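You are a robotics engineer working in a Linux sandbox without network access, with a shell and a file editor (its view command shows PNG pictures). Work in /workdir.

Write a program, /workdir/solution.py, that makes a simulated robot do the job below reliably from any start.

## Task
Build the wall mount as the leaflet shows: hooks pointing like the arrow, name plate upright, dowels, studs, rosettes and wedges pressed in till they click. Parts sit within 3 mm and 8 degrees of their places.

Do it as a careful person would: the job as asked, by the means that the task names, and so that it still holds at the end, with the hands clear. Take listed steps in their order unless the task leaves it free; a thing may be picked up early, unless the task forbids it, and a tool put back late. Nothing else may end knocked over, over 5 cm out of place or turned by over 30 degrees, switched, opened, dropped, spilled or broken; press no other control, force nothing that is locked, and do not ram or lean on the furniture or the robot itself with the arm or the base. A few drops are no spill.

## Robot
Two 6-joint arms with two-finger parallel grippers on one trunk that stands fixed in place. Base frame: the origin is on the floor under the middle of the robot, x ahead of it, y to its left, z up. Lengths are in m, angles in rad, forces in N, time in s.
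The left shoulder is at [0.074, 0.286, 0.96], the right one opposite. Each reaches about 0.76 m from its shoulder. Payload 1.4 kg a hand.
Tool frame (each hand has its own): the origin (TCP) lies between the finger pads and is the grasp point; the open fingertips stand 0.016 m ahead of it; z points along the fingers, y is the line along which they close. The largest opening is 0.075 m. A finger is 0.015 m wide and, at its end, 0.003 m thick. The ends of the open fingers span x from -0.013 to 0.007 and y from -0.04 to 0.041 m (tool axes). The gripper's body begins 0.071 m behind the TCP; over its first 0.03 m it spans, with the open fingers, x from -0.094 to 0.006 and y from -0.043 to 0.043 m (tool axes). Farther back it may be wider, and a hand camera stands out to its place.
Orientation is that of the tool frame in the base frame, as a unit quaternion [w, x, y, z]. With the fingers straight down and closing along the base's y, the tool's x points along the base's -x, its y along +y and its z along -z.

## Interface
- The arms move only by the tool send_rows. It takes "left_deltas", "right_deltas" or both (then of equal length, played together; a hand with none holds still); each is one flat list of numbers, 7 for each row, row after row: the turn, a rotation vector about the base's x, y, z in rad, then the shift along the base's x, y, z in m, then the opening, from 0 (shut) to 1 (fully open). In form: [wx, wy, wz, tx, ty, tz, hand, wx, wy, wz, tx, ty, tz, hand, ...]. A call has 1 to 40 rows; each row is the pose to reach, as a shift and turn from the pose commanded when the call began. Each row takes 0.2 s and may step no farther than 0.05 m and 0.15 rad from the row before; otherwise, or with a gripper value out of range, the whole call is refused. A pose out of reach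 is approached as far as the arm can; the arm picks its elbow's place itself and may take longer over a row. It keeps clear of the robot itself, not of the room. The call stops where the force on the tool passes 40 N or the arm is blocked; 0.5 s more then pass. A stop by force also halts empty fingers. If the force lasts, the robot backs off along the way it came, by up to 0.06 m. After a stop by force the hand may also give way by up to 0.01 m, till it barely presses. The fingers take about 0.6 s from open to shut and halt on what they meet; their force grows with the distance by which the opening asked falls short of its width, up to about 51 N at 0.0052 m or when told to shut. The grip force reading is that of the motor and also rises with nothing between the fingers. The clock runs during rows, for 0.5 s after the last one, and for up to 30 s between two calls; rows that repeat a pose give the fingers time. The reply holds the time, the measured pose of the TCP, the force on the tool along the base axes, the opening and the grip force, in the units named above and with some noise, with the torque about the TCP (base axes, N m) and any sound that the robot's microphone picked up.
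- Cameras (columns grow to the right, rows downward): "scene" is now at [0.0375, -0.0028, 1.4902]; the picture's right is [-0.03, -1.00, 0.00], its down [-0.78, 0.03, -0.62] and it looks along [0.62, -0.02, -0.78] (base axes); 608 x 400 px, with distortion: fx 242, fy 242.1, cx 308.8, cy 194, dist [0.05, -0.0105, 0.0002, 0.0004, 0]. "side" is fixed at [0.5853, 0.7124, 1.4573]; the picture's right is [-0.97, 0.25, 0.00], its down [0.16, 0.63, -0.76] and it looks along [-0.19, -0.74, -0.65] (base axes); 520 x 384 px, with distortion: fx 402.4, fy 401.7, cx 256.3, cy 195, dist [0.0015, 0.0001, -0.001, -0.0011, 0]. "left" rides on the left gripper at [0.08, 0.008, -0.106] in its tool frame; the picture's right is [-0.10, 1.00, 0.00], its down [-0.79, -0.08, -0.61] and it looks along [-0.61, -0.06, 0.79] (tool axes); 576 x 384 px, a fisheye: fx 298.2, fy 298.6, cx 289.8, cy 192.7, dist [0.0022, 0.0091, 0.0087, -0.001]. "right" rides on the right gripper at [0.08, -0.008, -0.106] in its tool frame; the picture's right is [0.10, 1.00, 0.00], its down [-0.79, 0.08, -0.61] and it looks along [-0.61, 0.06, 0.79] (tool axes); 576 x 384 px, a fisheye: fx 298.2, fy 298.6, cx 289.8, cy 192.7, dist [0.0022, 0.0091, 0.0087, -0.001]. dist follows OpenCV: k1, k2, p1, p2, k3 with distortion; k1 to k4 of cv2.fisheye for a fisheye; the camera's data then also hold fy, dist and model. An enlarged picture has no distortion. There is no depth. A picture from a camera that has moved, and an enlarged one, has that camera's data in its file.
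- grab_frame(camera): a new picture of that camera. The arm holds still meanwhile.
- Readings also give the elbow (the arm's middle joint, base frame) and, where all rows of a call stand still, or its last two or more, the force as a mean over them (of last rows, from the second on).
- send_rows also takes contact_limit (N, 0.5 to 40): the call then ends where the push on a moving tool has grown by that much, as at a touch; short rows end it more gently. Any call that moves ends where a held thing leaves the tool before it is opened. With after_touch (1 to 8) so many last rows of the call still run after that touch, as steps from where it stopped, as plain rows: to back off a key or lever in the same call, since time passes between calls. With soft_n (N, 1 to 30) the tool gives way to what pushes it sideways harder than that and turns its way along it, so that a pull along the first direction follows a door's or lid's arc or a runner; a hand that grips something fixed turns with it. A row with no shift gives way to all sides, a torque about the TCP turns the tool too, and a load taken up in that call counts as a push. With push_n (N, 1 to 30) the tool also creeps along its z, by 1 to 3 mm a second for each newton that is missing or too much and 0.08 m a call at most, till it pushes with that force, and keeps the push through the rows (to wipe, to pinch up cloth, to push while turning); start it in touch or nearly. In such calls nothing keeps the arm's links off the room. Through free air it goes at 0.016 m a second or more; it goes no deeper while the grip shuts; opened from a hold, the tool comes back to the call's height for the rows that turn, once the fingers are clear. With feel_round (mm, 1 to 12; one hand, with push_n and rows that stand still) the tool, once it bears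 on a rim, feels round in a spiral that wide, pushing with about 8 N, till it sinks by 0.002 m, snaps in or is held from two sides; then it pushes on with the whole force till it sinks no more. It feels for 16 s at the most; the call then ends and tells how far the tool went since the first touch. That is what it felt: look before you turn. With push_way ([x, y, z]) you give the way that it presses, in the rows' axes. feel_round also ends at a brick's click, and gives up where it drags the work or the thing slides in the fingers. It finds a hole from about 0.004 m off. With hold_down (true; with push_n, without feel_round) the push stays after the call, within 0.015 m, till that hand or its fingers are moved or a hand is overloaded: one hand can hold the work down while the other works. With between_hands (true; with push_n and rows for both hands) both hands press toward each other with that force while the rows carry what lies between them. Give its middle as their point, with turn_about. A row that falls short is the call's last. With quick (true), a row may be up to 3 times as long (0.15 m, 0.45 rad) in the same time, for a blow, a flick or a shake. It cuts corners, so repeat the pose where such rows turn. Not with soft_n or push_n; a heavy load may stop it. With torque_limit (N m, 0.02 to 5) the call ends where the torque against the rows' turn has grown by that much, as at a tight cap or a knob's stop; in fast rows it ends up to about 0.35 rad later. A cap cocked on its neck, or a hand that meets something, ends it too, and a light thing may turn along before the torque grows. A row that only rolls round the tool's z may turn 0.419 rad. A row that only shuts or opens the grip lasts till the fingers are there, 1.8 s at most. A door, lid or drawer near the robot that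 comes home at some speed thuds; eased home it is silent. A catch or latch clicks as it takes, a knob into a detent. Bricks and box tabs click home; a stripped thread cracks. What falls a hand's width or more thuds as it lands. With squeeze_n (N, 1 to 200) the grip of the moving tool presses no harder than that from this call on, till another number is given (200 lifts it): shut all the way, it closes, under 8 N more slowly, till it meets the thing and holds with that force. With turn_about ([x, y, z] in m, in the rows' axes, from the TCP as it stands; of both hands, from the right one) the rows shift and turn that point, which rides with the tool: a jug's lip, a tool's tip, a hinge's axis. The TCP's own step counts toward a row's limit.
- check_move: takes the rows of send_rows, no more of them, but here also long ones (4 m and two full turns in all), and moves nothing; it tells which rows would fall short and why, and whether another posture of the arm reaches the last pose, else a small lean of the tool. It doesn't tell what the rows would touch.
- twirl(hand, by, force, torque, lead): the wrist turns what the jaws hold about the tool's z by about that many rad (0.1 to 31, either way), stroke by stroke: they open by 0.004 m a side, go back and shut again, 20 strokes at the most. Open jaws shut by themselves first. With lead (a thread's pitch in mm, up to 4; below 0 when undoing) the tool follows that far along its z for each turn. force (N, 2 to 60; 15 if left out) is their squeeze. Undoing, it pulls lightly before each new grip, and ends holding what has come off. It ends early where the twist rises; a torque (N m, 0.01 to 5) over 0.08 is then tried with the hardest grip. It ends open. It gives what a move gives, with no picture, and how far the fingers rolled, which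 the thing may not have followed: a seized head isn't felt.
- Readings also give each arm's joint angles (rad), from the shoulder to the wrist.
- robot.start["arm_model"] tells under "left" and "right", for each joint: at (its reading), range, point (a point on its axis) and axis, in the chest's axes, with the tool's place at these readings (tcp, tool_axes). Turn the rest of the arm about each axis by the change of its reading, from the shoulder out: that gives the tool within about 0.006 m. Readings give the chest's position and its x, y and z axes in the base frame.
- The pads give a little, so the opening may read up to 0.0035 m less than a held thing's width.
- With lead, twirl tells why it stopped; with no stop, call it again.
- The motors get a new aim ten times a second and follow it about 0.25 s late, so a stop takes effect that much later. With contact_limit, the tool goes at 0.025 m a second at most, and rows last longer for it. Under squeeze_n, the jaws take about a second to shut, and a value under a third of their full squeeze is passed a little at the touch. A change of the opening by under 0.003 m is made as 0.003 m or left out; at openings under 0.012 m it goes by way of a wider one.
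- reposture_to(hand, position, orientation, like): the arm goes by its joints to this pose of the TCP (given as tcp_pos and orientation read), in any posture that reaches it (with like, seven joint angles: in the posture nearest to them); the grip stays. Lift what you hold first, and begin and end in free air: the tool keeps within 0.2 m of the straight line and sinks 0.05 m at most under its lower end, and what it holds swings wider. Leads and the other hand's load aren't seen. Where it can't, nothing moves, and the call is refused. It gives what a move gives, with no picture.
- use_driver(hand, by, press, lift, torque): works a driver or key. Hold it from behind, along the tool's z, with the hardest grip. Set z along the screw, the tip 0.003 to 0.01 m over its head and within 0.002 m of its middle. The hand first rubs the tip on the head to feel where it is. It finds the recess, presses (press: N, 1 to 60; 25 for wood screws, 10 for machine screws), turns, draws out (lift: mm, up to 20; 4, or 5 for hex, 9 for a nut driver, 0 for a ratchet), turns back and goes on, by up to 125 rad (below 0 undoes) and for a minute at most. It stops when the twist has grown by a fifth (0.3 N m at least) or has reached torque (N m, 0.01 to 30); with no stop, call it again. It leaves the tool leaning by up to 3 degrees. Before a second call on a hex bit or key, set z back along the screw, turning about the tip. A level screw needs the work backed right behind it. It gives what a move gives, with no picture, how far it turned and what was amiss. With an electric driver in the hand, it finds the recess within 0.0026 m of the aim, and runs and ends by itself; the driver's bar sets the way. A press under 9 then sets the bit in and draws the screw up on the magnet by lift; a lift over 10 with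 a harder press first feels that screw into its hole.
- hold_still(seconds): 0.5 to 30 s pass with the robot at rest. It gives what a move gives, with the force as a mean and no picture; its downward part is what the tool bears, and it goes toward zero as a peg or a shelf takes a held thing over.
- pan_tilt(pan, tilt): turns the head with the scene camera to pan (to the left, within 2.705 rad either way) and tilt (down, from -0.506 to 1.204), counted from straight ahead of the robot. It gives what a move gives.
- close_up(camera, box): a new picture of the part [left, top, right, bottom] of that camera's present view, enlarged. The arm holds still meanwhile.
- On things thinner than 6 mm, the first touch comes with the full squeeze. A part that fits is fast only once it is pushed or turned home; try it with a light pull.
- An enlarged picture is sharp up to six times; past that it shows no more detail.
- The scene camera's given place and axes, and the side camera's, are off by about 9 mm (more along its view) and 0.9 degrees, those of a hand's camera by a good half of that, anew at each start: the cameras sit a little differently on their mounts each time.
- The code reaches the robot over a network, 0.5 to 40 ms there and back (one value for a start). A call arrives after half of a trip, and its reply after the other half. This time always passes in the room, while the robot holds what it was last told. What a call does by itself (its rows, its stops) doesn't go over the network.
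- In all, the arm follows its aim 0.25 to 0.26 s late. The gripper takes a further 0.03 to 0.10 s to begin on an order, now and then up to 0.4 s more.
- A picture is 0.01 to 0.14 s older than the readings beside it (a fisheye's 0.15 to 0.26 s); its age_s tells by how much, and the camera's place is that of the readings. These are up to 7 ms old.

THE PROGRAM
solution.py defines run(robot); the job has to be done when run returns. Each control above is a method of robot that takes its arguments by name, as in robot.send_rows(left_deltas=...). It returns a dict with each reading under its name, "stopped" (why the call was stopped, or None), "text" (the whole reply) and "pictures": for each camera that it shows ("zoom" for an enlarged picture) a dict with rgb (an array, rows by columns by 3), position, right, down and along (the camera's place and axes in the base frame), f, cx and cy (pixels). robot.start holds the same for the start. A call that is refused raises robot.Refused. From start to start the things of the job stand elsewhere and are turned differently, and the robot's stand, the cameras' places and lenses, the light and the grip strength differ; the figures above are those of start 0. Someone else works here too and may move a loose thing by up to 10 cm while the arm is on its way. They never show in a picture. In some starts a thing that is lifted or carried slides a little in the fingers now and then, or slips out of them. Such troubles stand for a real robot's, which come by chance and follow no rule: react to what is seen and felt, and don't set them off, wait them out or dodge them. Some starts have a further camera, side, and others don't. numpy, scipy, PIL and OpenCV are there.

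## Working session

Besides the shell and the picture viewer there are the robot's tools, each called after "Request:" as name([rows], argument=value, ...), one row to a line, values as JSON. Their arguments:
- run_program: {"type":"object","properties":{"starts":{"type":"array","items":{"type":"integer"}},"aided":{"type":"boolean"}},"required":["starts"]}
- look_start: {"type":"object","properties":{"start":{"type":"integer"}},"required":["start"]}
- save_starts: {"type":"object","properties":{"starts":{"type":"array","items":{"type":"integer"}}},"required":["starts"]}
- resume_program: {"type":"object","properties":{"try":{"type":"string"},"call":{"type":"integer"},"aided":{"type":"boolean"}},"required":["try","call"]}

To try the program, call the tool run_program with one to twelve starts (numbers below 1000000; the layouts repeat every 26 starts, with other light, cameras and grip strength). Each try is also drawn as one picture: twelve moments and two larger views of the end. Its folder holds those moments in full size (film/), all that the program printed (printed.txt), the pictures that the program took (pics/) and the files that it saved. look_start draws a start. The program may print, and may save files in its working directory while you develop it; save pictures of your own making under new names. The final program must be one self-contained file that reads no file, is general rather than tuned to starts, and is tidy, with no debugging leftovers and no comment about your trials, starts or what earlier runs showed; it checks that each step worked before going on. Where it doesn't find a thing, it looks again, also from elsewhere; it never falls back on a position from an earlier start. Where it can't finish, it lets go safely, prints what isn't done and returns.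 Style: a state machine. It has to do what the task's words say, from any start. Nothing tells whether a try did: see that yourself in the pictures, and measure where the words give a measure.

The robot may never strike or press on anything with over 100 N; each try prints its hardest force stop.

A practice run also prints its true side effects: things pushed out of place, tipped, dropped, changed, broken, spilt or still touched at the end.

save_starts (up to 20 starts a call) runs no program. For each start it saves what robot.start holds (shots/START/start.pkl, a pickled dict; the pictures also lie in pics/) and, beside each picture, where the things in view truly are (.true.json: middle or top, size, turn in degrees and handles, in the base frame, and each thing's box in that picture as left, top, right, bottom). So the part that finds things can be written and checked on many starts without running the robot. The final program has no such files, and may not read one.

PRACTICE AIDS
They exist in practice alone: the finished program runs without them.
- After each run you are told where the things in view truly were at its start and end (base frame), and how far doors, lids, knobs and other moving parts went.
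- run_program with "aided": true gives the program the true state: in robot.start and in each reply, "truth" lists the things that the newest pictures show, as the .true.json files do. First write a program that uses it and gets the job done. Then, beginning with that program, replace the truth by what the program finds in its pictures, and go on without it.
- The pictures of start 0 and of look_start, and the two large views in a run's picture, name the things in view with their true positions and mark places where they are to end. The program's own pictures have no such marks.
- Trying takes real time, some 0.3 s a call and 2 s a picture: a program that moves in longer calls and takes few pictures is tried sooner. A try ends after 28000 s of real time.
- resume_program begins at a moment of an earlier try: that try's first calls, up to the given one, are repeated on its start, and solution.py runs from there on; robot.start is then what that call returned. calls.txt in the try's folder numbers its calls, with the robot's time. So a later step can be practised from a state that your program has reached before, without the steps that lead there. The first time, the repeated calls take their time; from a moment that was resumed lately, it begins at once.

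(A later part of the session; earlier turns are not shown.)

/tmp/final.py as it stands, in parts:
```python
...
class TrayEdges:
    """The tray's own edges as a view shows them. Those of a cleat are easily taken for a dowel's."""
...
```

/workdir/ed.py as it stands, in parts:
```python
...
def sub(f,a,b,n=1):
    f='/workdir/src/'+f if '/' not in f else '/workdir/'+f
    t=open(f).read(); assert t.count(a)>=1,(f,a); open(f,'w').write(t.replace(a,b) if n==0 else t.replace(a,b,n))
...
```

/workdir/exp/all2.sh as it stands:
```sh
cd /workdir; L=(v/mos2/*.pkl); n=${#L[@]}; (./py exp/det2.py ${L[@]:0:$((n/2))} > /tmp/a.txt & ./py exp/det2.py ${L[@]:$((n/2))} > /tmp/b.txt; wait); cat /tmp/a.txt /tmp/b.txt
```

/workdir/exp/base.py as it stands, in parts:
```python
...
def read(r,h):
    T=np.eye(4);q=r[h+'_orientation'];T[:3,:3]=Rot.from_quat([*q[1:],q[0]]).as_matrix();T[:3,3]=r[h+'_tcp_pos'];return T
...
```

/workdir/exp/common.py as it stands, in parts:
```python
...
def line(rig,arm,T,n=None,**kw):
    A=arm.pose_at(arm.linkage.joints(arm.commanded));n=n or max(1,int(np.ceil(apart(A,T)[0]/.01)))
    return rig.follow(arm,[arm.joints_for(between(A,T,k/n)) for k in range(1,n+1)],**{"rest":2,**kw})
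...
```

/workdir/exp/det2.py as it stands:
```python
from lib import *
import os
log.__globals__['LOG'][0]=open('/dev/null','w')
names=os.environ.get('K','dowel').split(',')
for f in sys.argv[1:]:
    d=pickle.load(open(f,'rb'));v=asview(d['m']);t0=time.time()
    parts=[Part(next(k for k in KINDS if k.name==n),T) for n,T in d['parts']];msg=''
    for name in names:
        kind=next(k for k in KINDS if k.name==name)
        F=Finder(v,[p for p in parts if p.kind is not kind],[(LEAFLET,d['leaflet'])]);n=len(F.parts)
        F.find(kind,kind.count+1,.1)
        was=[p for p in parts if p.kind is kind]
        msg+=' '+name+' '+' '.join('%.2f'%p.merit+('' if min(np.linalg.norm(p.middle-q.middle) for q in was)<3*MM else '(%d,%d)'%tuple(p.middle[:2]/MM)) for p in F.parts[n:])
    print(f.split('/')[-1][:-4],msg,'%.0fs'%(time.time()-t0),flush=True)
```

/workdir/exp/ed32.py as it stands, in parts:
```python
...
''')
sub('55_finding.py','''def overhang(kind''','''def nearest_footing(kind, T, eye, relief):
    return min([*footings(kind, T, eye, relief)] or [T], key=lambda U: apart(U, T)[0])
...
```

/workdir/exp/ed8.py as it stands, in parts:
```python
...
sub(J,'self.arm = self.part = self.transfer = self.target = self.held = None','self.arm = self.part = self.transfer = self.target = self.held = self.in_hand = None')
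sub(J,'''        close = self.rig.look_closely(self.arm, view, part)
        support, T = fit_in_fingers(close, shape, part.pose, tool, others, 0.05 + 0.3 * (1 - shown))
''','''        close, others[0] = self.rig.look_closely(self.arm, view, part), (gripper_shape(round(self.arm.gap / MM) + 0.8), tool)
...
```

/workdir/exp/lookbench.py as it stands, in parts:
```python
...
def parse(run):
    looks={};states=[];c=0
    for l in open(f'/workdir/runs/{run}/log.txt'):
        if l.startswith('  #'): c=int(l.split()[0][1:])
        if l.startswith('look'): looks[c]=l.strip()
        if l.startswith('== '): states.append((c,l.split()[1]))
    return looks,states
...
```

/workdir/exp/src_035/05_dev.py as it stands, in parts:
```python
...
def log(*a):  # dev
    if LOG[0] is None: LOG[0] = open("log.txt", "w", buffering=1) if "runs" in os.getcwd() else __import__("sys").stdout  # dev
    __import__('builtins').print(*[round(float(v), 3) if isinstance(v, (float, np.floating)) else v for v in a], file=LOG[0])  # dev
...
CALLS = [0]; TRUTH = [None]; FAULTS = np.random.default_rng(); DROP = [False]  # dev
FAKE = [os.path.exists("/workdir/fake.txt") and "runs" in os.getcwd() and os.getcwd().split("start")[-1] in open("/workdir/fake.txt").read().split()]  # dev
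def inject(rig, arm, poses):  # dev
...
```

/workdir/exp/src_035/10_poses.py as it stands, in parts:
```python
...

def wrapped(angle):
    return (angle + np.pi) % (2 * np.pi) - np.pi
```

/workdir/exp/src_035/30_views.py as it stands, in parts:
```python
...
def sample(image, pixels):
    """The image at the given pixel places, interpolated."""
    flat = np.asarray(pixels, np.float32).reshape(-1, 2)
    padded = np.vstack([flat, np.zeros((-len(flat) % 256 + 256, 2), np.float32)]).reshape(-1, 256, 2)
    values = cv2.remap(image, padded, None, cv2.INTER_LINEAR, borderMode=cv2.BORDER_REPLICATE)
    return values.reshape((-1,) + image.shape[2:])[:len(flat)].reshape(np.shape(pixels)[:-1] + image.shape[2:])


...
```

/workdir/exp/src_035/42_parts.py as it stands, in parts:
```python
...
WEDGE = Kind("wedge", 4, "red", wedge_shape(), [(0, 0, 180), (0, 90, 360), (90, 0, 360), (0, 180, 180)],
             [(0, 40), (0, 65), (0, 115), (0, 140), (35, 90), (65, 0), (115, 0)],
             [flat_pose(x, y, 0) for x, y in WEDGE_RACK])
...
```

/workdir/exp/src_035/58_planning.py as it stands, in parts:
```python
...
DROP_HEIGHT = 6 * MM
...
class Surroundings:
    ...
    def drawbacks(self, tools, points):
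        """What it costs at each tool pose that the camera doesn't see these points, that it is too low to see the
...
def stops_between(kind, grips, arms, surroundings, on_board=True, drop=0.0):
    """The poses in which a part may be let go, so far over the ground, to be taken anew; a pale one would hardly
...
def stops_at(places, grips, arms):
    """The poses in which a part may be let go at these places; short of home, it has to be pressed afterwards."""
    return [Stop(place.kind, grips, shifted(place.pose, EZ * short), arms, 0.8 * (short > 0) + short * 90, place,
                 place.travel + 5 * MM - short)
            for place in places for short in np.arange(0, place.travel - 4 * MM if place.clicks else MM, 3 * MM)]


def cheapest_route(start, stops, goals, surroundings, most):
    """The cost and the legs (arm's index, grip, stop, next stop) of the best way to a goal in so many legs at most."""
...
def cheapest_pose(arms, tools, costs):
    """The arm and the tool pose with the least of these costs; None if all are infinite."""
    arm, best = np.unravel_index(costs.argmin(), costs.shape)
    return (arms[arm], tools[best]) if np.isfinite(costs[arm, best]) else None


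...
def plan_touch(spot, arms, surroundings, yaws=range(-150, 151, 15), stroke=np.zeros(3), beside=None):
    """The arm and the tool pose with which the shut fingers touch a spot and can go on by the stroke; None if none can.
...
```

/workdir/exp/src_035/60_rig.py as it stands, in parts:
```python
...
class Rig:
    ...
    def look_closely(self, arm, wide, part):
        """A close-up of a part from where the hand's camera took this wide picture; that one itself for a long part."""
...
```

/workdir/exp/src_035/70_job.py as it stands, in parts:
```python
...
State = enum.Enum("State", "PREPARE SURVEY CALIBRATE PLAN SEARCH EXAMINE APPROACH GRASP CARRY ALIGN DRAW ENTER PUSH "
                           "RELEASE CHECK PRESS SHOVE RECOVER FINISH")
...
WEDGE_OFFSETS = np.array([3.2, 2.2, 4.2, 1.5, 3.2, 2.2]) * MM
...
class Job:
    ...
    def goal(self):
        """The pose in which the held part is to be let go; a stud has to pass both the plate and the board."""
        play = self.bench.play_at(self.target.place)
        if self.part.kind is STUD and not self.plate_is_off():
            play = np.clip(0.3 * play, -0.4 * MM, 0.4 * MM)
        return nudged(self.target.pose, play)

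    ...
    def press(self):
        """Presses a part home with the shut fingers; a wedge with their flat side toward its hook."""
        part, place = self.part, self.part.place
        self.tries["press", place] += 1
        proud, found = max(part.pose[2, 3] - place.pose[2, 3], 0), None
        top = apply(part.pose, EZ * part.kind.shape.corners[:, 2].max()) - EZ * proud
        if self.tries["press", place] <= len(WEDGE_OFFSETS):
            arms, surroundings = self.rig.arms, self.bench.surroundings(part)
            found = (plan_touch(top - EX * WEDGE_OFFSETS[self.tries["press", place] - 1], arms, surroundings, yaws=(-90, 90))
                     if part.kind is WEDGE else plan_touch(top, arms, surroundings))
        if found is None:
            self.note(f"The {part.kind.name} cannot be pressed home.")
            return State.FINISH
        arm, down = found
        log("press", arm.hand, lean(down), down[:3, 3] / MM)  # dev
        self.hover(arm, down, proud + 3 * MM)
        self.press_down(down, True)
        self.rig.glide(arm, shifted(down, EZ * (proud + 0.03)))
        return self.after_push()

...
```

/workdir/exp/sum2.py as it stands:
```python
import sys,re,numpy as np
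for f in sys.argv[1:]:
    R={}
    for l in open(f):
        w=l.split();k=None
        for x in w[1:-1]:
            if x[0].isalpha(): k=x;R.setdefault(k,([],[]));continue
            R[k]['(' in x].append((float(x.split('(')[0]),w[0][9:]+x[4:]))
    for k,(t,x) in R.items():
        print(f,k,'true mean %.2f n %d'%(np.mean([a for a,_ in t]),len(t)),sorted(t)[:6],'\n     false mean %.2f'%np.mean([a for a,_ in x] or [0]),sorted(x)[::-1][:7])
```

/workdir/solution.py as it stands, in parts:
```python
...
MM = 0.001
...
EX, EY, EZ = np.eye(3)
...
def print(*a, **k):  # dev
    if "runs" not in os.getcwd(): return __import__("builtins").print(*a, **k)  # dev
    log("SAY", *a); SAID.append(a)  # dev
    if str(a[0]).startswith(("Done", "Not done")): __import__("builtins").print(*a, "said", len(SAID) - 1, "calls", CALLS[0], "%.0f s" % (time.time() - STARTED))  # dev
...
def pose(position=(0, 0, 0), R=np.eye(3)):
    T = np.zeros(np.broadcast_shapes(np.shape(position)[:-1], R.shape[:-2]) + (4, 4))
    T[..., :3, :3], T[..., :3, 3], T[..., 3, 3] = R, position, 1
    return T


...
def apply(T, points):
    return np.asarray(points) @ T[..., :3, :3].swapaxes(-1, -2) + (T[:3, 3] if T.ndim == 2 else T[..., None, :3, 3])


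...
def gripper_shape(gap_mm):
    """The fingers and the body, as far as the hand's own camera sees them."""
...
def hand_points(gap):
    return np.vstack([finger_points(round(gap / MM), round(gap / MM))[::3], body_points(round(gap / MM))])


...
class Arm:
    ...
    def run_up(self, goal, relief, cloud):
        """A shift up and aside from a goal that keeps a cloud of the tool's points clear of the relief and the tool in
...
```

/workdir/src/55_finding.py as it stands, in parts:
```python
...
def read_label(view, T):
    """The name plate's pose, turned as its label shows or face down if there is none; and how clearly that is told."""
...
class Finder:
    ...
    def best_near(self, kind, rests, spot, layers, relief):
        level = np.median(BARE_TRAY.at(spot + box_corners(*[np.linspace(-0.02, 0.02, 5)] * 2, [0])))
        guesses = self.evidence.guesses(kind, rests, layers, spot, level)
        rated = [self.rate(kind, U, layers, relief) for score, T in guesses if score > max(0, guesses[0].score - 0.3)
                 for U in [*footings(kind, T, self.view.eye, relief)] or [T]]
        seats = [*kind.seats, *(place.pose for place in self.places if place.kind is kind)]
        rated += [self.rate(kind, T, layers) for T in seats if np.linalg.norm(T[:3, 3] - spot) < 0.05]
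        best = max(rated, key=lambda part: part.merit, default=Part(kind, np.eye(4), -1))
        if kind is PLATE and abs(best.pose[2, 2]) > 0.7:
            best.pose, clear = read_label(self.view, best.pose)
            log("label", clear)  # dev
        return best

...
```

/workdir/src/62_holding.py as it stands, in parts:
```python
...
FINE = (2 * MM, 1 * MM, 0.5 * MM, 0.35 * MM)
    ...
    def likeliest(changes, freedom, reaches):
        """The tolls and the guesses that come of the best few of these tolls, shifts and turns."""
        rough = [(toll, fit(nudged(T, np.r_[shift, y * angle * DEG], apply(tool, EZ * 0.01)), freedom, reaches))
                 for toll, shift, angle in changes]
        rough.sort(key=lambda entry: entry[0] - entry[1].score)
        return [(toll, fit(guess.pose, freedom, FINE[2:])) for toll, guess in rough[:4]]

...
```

```bash
cd /workdir && python3 - <<'E'
import sys,re; sys.path.insert(0,'/workdir')
from ed import *
s=open('src/10_poses.py').read();i=s.index('\n\ndef wrapped');open('src/10_poses.py','w').write(s[:i])
open('src/05_dev.py','a').write('def wrapped(angle): return (angle + np.pi) % (2 * np.pi) - np.pi  # dev\n')
sub('55_finding.py','''            best.pose, clear = read_label(self.view, best.pose)
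            log("label", clear)  # dev
''','''            best.pose = read_label(self.view, best.pose)[0]
''')
E
python3 build.py --final; awk 'length>120 {print FILENAME": "NR": "length": "$0}' solution.py | cut -c1-175; for r in runs/032_*; do echo $r $(grep -c INJECT $r/log.txt) $(grep SAY $r/log.txt | tail -2 | cut -c1-150); done
```

```text
solution.py: 474: 121:     """Moves a shape onto its edges in the views. The rows of freedom are the shifts and turns that it is likely to need;
solution.py: 675: 125:     """A kind of part, with the ways in which it rests on a level ground or leans on something, and its seats in the holders.
solution.py: 689: 124: BATTEN = Kind("batten", 2, "walnut", batten_shape(), [(0, 0, 180), (90, 0, 180), (25, 0, 360)], [(0, 8), (15, 8), (-15, 8)])
solution.py: 698: 121:                turned_shape(PEG_PROFILE, [(13.93, 11), (13.93, 20.1), (10.9, 23.9), (6, 25.6), (0, 26.1)], rounded=True),
solution.py: 874: 123:     roots = [(x, side * (half + thick), z) for z, far, thick in FINGER[2:] for x in (far, FINGER_EDGE) for side in (-1, 1)]
solution.py: 918: 122:                 T = pose(np.array(anchor) * MM, np.column_stack([np.cross(axis, along), axis, along])) @ pose((-x, 0, -z))
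solution.py: 977: 121:     """These grips, and the same with the fingers leaning to either side: the pads then hold a flat part by two edges."""
solution.py: 1049: 135:         return (aside < (2 if self.kind is PLATE else 3) * MM * slack and -3 * MM < step[2] < max(self.travel - 2 * MM, 2 * MM * slack)
solution.py: 1455: 121:         return (np.vstack([p for p, _, _ in groups]), np.concatenate([np.broadcast_to(k, len(p)) for p, k, _ in groups]),
solution.py: 1637: 121:             tried = [(spot, part) for spot, part in tried if np.linalg.norm(part.middle - best.middle) > kind.shape.size]
solution.py: 1826: 131:         cost, legs = cheapest_route(start, [], stops_between(kind, grips, arms, surroundings, False, DROP_HEIGHT), surroundings, 1)
solution.py: 1841: 124:         stops = stops_at(places, grips, arms) if drop is None else stops_between(kind, grips, arms, surroundings, drop=drop)
solution.py: 1859: 121:     yaws, tilts, backs = box_corners(np.arange(-150, 151, 15) * DEG, np.arange(-20, 61, 10) * DEG, (0.075, 0.11, 0.15)).T
solution.py: 1863: 121:     clear = np.minimum(*map(surroundings.grown[0].clearance, (apply(tools, hand_points(FULL_GAP)), wrist_points(tools))))
solution.py: 1864: 124:     return cheapest_pose(arms, tools, np.where(clear > 0.015, costs + 2 * surroundings.drawbacks(tools, part.skin), np.inf))
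solution.py: 1893: 121:     costs += 2 * (1 - tools[:, 2, 2] ** 2) + 0.1 * (tools[:, 0, 0] + 1) + 0.3 * surroundings.drawbacks(tools, spot[None])
solution.py: 2002: 122:         """Eases the tool in to a goal, after backing off from it by that shift. The joints then lag much alike each time.
solution.py: 2014: 122:         """Takes the tool to a goal, presses straight down there with that force through a stroke, and eases off again."""
solution.py: 2027: 130:         cloud = np.vstack([hand_points(arm.gap), *([] if gap is None else [hand_points(gap)]), *([] if load is None else [load])])
solution.py: 2117: 121:         """A view straight down on the table, joined from enlarged pictures of the head camera; None without the tray."""
solution.py: 2129: 126:         T, weights = fit_pose(views, TRAY, np.eye(4), likely_moves(5 * MM, 1e-6, 1e-6, 1 * DEG), (), (8 * MM, 4 * MM, 2 * MM))
solution.py: 2226: 129:         U, weights = fit_pose([view], ROSETTE.shape, nudged(T, np.r_[0, 0, 0, turn], centre), moves, others, (3 * MM, *FINE[:3]))
solution.py: 2272: 123:             guesses += [fit([close], nudged(T, random.normal(0, scale, 6) @ freedom, apply(T, kind.shape.middle)), freedom,
solution.py: 2309: 123:     for light in (view.light, sample(earlier.light, (pixels - view.middle) / view.focal * earlier.focal + earlier.middle)):
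solution.py: 2356: 129:         found += likeliest([(margin + 0.15, way * 4 * MM, angle) for way in (none, x, -x, z, -z) for angle in range(-40, 41, 8)],
solution.py: 2366: 125:     along, across, length = {HOOK: (1.5, 0.4, 12), BATTEN: (0.9, 1.0, 79), PLATE: (0.7, 0.7, 31), WEDGE: (0.7, 1.0, 0)}[kind]
solution.py: 2385: 121:         tops = [apply(arms[0].base, box_corners((-0.2, 0.172), (-0.44, 0.44), [0.876])), *(arm.platform for arm in arms)]
solution.py: 2572: 125:         close, others[0] = self.rig.look_closely(self.arm, view, part), (gripper_shape(round(self.arm.gap / MM) + 0.8), tool)
solution.py: 2888: 123:                 back = arm.run_up(aimed, relief, np.vstack([hand_points(arm.gap), apply(self.held, part.kind.shape.skin)]))
solution.py: 2916: 134:             return State.RELEASE if place and self.goal()[2, 3] > max(place.pose[2, 3] + MM, part.pose[2, 3] - 3 * MM) else State.PUSH
solution.py: 2947: 121:         """Looks how the part has come to rest. One that seems to have left its place is looked at from elsewhere too."""
solution.py: 2979: 125:             found = (plan_touch(top - EX * WEDGE_OFFSETS[self.tries["press", place] - 1], arms, surroundings, yaws=(-90, 90))
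runs/032_start105 11 SAY grasp: the fingers did not shut on the wedge as planned SAY Not done: 1 x wedge
runs/032_start109 7 SAY No loose stud is to be seen. SAY Not done: 1 x stud, 2 x rosette, 4 x hook, 4 x wedge
runs/032_start110 4 SAY The wedge has left the fingers. SAY Done.
runs/032_start112 6 SAY The batten is not where it was taken to be. SAY Not done: 1 x batten, 1 x plate, 2 x stud, 1 x hook, 4 x wedge
runs/032_start113 6 SAY No loose rosette is to be seen. SAY Not done: 1 x rosette, 4 x hook, 4 x wedge
runs/032_start116 6 SAY The wedge is not where it was taken to be. SAY Not done: 1 x stud, 2 x wedge
runs/032_start118 4 SAY The wedge has left the fingers. SAY Done.
```

```bash
cd /workdir && cp solution.py /tmp/before.py && python3 - <<'E'
import glob,re
def wrap(line):
    """break at the comma (or other joint) that is least deep in brackets, aligning with the open bracket"""
    stack=[];best=None;q=None
    for i,c in enumerate(line):
        if q:
            q=None if c==q else q;continue
        if c=='"': q=c
        elif c in '([{': stack.append(i)
        elif c in ')]}': stack.pop()
        elif stack and c==' ' and i<=120 and (line[i-1]==',' or line[i+1:].startswith(('for ','if ','and '))):
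            rest=stack[-1]+1+len(line)-i-1
            if rest<=120:
                key=(len(stack),0 if line[i+1:].startswith(('for ','if ','and ')) else 1,-i)
                if best is None or key<best[0]: best=(key,i,stack[-1]+1)
    if best is None: return None
    _,i,ind=best
    return line[:i]+'\n'+' '*ind+line[i+1:]
for f in sorted(glob.glob('src/*.py')):
    if '_dev' in f: continue
    out=[]
    for l in open(f).read().split('\n'):
        if len(l)>120 and not l.endswith('# dev'):
            w=None if '"""' in l or l.strip()[0].isupper() and '=' not in l else wrap(l)
            print(f[4:],'\n'+(w or 'MANUAL '+l));l=w or l
        out.append(l)
    open(f,'w').write('\n'.join(out))
E
```

```text
30_views.py 
MANUAL     """Moves a shape onto its edges in the views. The rows of freedom are the shifts and turns that it is likely to need;
42_parts.py 
MANUAL     """A kind of part, with the ways in which it rests on a level ground or leans on something, and its seats in the holders.
42_parts.py 
BATTEN = Kind("batten", 2, "walnut", batten_shape(), [(0, 0, 180), (90, 0, 180), (25, 0, 360)],
              [(0, 8), (15, 8), (-15, 8)])
42_parts.py 
               turned_shape(PEG_PROFILE, [(13.93, 11), (13.93, 20.1), (10.9, 23.9), (6, 25.6), (0, 26.1)],
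                            rounded=True),
45_gripper.py 
    roots = [(x, side * (half + thick), z) for z, far, thick in FINGER[2:] for x in (far, FINGER_EDGE)
             for side in (-1, 1)]
46_grips.py 
                T = pose(np.array(anchor) * MM,
                         np.column_stack([np.cross(axis, along), axis, along])) @ pose((-x, 0, -z))
46_grips.py 
MANUAL     """These grips, and the same with the fingers leaning to either side: the pads then hold a flat part by two edges."""
46_grips.py 
        return (aside < (2 if self.kind is PLATE else 3) * MM * slack
                and -3 * MM < step[2] < max(self.travel - 2 * MM, 2 * MM * slack)
55_finding.py 
        return (np.vstack([p for p, _, _ in groups]),
                np.concatenate([np.broadcast_to(k, len(p)) for p, k, _ in groups]),
55_finding.py 
            tried = [(spot, part) for spot, part in tried
                     if np.linalg.norm(part.middle - best.middle) > kind.shape.size]
58_planning.py 
        cost, legs = cheapest_route(start, [], stops_between(kind, grips, arms, surroundings, False, DROP_HEIGHT),
                                    surroundings, 1)
58_planning.py 
        stops = stops_at(places, grips, arms) if drop is None else stops_between(kind, grips, arms, surroundings,
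                                                                                 drop=drop)
58_planning.py 
    yaws, tilts, backs = box_corners(np.arange(-150, 151, 15) * DEG, np.arange(-20, 61, 10) * DEG,
                                     (0.075, 0.11, 0.15)).T
58_planning.py 
    clear = np.minimum(*map(surroundings.grown[0].clearance,
                            (apply(tools, hand_points(FULL_GAP)), wrist_points(tools))))
58_planning.py 
    return cheapest_pose(arms, tools,
                         np.where(clear > 0.015, costs + 2 * surroundings.drawbacks(tools, part.skin), np.inf))
58_planning.py 
    costs += 2 * (1 - tools[:, 2, 2] ** 2) + 0.1 * (tools[:, 0, 0] + 1) + 0.3 * surroundings.drawbacks(tools,
                                                                                                       spot[None])
60_rig.py 
MANUAL         """Eases the tool in to a goal, after backing off from it by that shift. The joints then lag much alike each time.
60_rig.py 
MANUAL         """Takes the tool to a goal, presses straight down there with that force through a stroke, and eases off again."""
60_rig.py 
        cloud = np.vstack([hand_points(arm.gap), *([] if gap is None else [hand_points(gap)]),
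                           *([] if load is None else [load])])
60_rig.py 
MANUAL         """A view straight down on the table, joined from enlarged pictures of the head camera; None without the tray."""
60_rig.py 
        T, weights = fit_pose(views, TRAY, np.eye(4), likely_moves(5 * MM, 1e-6, 1e-6, 1 * DEG), (),
                              (8 * MM, 4 * MM, 2 * MM))
62_holding.py 
        U, weights = fit_pose([view], ROSETTE.shape, nudged(T, np.r_[0, 0, 0, turn], centre), moves, others,
                              (3 * MM, *FINE[:3]))
62_holding.py 
            guesses += [fit([close], nudged(T, random.normal(0, scale, 6) @ freedom, apply(T, kind.shape.middle)),
                            freedom,
62_holding.py 
    for light in (view.light,
                  sample(earlier.light, (pixels - view.middle) / view.focal * earlier.focal + earlier.middle)):
62_holding.py 
        found += likeliest([(margin + 0.15, way * 4 * MM, angle) for way in (none, x, -x, z, -z)
                            for angle in range(-40, 41, 8)],
62_holding.py 
    along, across, length = {HOOK: (1.5, 0.4, 12), BATTEN: (0.9, 1.0, 79), PLATE: (0.7, 0.7, 31),
                             WEDGE: (0.7, 1.0, 0)}[kind]
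65_bench.py 
        tops = [apply(arms[0].base, box_corners((-0.2, 0.172), (-0.44, 0.44), [0.876])),
                *(arm.platform for arm in arms)]
70_job.py 
        close, others[0] = self.rig.look_closely(self.arm, view, part), (gripper_shape(round(self.arm.gap / MM) + 0.8),
                                                                         tool)
70_job.py 
                back = arm.run_up(aimed, relief,
                                  np.vstack([hand_points(arm.gap), apply(self.held, part.kind.shape.skin)]))
70_job.py 
            return State.RELEASE if place and self.goal()[2, 3] > max(place.pose[2, 3] + MM,
                                                                      part.pose[2, 3] - 3 * MM) else State.PUSH
70_job.py 
MANUAL         """Looks how the part has come to rest. One that seems to have left its place is looked at from elsewhere too."""
70_job.py 
            found = (plan_touch(top - EX * WEDGE_OFFSETS[self.tries["press", place] - 1], arms, surroundings,
                                yaws=(-90, 90))
```

```bash
cd /workdir && python3 - <<'E'
import sys,re; sys.path.insert(0,'/workdir')
from ed import *
sub('30_views.py','''The rows of freedom are the shifts and turns that it is likely to need;
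    swell is how much''','''The rows of freedom are the shifts and turns that it may need;
    swell is how much''')
sub('42_parts.py','with the ways in which it rests on a level ground or leans on something, and its seats in the holders.','with the ways in which it rests on level ground or leans on something, and its holders\' seats.')
sub('46_grips.py','and the same with the fingers leaning to either side: the pads then hold a flat part by two edges.','and the same with the fingers leaning to either side: the pads then hold a flat part by edges.')
sub('60_rig.py','after backing off from it by that shift. The joints then lag much alike each time.','after backing off from it by that shift, so that the joints lag alike each time.')
sub('60_rig.py','presses straight down there with that force through a stroke, and eases off again.','presses straight down there with that force through a stroke, and eases off.')
sub('60_rig.py','joined from enlarged pictures of the head camera; None without the tray.','joined from the head camera\'s close-ups; None without the tray.')
sub('70_job.py','One that seems to have left its place is looked at from elsewhere too.','If it seems to have left its place, it gets a look from elsewhere.')
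sub('46_grips.py','''                T = pose(np.array(anchor) * MM,
                         np.column_stack([np.cross(axis, along), axis, along])) @ pose((-x, 0, -z))''','''                axes = np.column_stack([np.cross(axis, along), axis, along])
                T = pose(np.array(anchor) * MM, axes) @ pose((-x, 0, -z))''')
sub('58_planning.py','''        cost, legs = cheapest_route(start, [], stops_between(kind, grips, arms, surroundings, False, DROP_HEIGHT),
                                    surroundings, 1)''','''        goals = stops_between(kind, grips, arms, surroundings, on_board=False, drop=DROP_HEIGHT)
        cost, legs = cheapest_route(start, [], goals, surroundings, 1)''')
sub('58_planning.py','''        stops = stops_at(places, grips, arms) if drop is None else stops_between(kind, grips, arms, surroundings,
                                                                                 drop=drop)''','''        stops = (stops_at(places, grips, arms) if drop is None
                 else stops_between(kind, grips, arms, surroundings, drop=drop))''')
sub('58_planning.py','''    return cheapest_pose(arms, tools,
                         np.where(clear > 0.015, costs + 2 * surroundings.drawbacks(tools, part.skin), np.inf))''','''    costs += 2 * surroundings.drawbacks(tools, part.skin)
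    return cheapest_pose(arms, tools, np.where(clear > 0.015, costs, np.inf))''')
sub('58_planning.py','''    costs += 2 * (1 - tools[:, 2, 2] ** 2) + 0.1 * (tools[:, 0, 0] + 1) + 0.3 * surroundings.drawbacks(tools,
                                                                                                       spot[None])''','''    costs += 2 * (1 - tools[:, 2, 2] ** 2) + 0.1 * (tools[:, 0, 0] + 1)
    costs += 0.3 * surroundings.drawbacks(tools, spot[None])''')
sub('62_holding.py','''apply(T, kind.shape.middle)),
                            freedom,
                            (scale * 2 * MM, FINE[2]))''','''apply(T, kind.shape.middle)),
                            freedom, (scale * 2 * MM, FINE[2]))''')
sub('62_holding.py','''    for light in (view.light,
                  sample(earlier.light, (pixels - view.middle) / view.focal * earlier.focal + earlier.middle)):''','''    before = sample(earlier.light, (pixels - view.middle) / view.focal * earlier.focal + earlier.middle)
    for light in (view.light, before):''')
sub('62_holding.py','''        found += likeliest([(margin + 0.15, way * 4 * MM, angle) for way in (none, x, -x, z, -z)
                            for angle in range(-40, 41, 8)],''','''        found += likeliest([(margin + 0.15, way * 4 * MM, angle)
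                            for way in (none, x, -x, z, -z) for angle in range(-40, 41, 8)],''')
sub('70_job.py','''        close, others[0] = self.rig.look_closely(self.arm, view, part), (gripper_shape(round(self.arm.gap / MM) + 0.8),
                                                                         tool)''','''        close = self.rig.look_closely(self.arm, view, part)
        others[0] = (gripper_shape(round(self.arm.gap / MM) + 0.8), tool)''')
sub('70_job.py','''                back = arm.run_up(aimed, relief,
                                  np.vstack([hand_points(arm.gap), apply(self.held, part.kind.shape.skin)]))''','''                cloud = np.vstack([hand_points(arm.gap), apply(self.held, part.kind.shape.skin)])
                back = arm.run_up(aimed, relief, cloud)''')
sub('70_job.py','''            return State.RELEASE if place and self.goal()[2, 3] > max(place.pose[2, 3] + MM,
                                                                      part.pose[2, 3] - 3 * MM) else State.PUSH''','''            far_enough = place and self.goal()[2, 3] > max(place.pose[2, 3] + MM, part.pose[2, 3] - 3 * MM)
            return State.RELEASE if far_enough else State.PUSH''')
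sub('70_job.py','''        if self.tries["press", place] <= len(WEDGE_OFFSETS):
            arms, surroundings = self.rig.arms, self.bench.surroundings(part)
            found = (plan_touch(top - EX * WEDGE_OFFSETS[self.tries["press", place] - 1], arms, surroundings,
                                yaws=(-90, 90))
                     if part.kind is WEDGE else plan_touch(top, arms, surroundings))''','''        if self.tries["press", place] <= len(WEDGE_OFFSETS):
            arms, surroundings = self.rig.arms, self.bench.surroundings(part)
            behind = EX * WEDGE_OFFSETS[self.tries["press", place] - 1]
            found = (plan_touch(top - behind, arms, surroundings, yaws=(-90, 90)) if part.kind is WEDGE
                     else plan_touch(top, arms, surroundings))''')
E
python3 build.py --final; awk 'length>120 {print NR": "length": "$0}' solution.py | cut -c1-175; python3 exp/lint.py solution.py | head -5; python3 - <<'E'
import ast,difflib
a,b=(ast.unparse(ast.parse(open(f).read())).split('\n') for f in ('/tmp/before.py','/workdir/solution.py'))
for l in difflib.unified_diff(a,b,n=0,lineterm=''):
    if l[0] in '+-' and '"""' not in l: print(l[:190])
E
python3 build.py; cp solution.py exp/sol_036.py; rm -rf exp/src_036; cp -r src exp/src_036; ls *.txt *.off
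```

```text
once: ['align', 'approach', 'calibrate', 'carry', 'grasp', 'plan', 'prepare', 'release', 'survey']
undefined: []
unused in take_out {'free'}
attrs never read: set()
3071 lines; longest [120, 120, 120, 120, 120, 120, 120, 120] over 125: 0
--- 
+++ 
-                T = pose(np.array(anchor) * MM, np.column_stack([np.cross(axis, along), axis, along])) @ pose((-x, 0, -z))
+                axes = np.column_stack([np.cross(axis, along), axis, along])
+                T = pose(np.array(anchor) * MM, axes) @ pose((-x, 0, -z))
-        cost, legs = cheapest_route(start, [], stops_between(kind, grips, arms, surroundings, False, DROP_HEIGHT), surroundings, 1)
+        goals = stops_between(kind, grips, arms, surroundings, on_board=False, drop=DROP_HEIGHT)
+        cost, legs = cheapest_route(start, [], goals, surroundings, 1)
-    return cheapest_pose(arms, tools, np.where(clear > 0.015, costs + 2 * surroundings.drawbacks(tools, part.skin), np.inf))
+    costs += 2 * surroundings.drawbacks(tools, part.skin)
+    return cheapest_pose(arms, tools, np.where(clear > 0.015, costs, np.inf))
-    costs += 2 * (1 - tools[:, 2, 2] ** 2) + 0.1 * (tools[:, 0, 0] + 1) + 0.3 * surroundings.drawbacks(tools, spot[None])
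+    costs += 2 * (1 - tools[:, 2, 2] ** 2) + 0.1 * (tools[:, 0, 0] + 1)
+    costs += 0.3 * surroundings.drawbacks(tools, spot[None])
-    for light in (view.light, sample(earlier.light, (pixels - view.middle) / view.focal * earlier.focal + earlier.middle)):
+    before = sample(earlier.light, (pixels - view.middle) / view.focal * earlier.focal + earlier.middle)
+    for light in (view.light, before):
-        close, others[0] = (self.rig.look_closely(self.arm, view, part), (gripper_shape(round(self.arm.gap / MM) + 0.8), tool))
+        close = self.rig.look_closely(self.arm, view, part)
+        others[0] = (gripper_shape(round(self.arm.gap / MM) + 0.8), tool)
-                back = arm.run_up(aimed, relief, np.vstack([hand_points(arm.gap), apply(self.held, part.kind.shape.skin)]))
+                cloud = np.vstack([hand_points(arm.gap), apply(self.held, part.kind.shape.skin)])
+                back = arm.run_up(aimed, relief, cloud)
-            return State.RELEASE if place and self.goal()[2, 3] > max(place.pose[2, 3] + MM, part.pose[2, 3] - 3 * MM) else State.PUSH
+            far_enough = place and self.goal()[2, 3] > max(place.pose[2, 3] + MM, part.pose[2, 3] - 3 * MM)
+            return State.RELEASE if far_enough else State.PUSH
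-            found = plan_touch(top - EX * WEDGE_OFFSETS[self.tries['press', place] - 1], arms, surroundings, yaws=(-90, 90)) if part.kind is WEDGE else plan_touch(top, arms, surroundings)
+            behind = EX * WEDGE_OFFSETS[self.tries['press', place] - 1]
+            found = plan_touch(top - behind, arms, surroundings, yaws=(-90, 90)) if part.kind is WEDGE else plan_touch(top, arms, surroundings)
inject.off
limit.off
noinspect.off
ls: cannot access '*.txt': No such file or directory
```

```bash
cd /workdir && for r in runs/035_*; do grep "^== " $r/log.txt | tail -1; done; free -m
```

```text
== FINISH None 2168 s, cpu 297, 490 MB
== FINISH None 2506 s, cpu 377, 501 MB
== FINISH None 2111 s, cpu 308, 475 MB
== FINISH None 2175 s, cpu 296, 479 MB
== FINISH None 2511 s, cpu 382, 491 MB
== FINISH None 2366 s, cpu 345, 489 MB
== FINISH None 2471 s, cpu 468, 494 MB
== FINISH None 1976 s, cpu 307, 480 MB
               total        used        free      shared  buff/cache   available
Mem:            3984         431        3071          13         777        3553
Swap:              0           0           0
```

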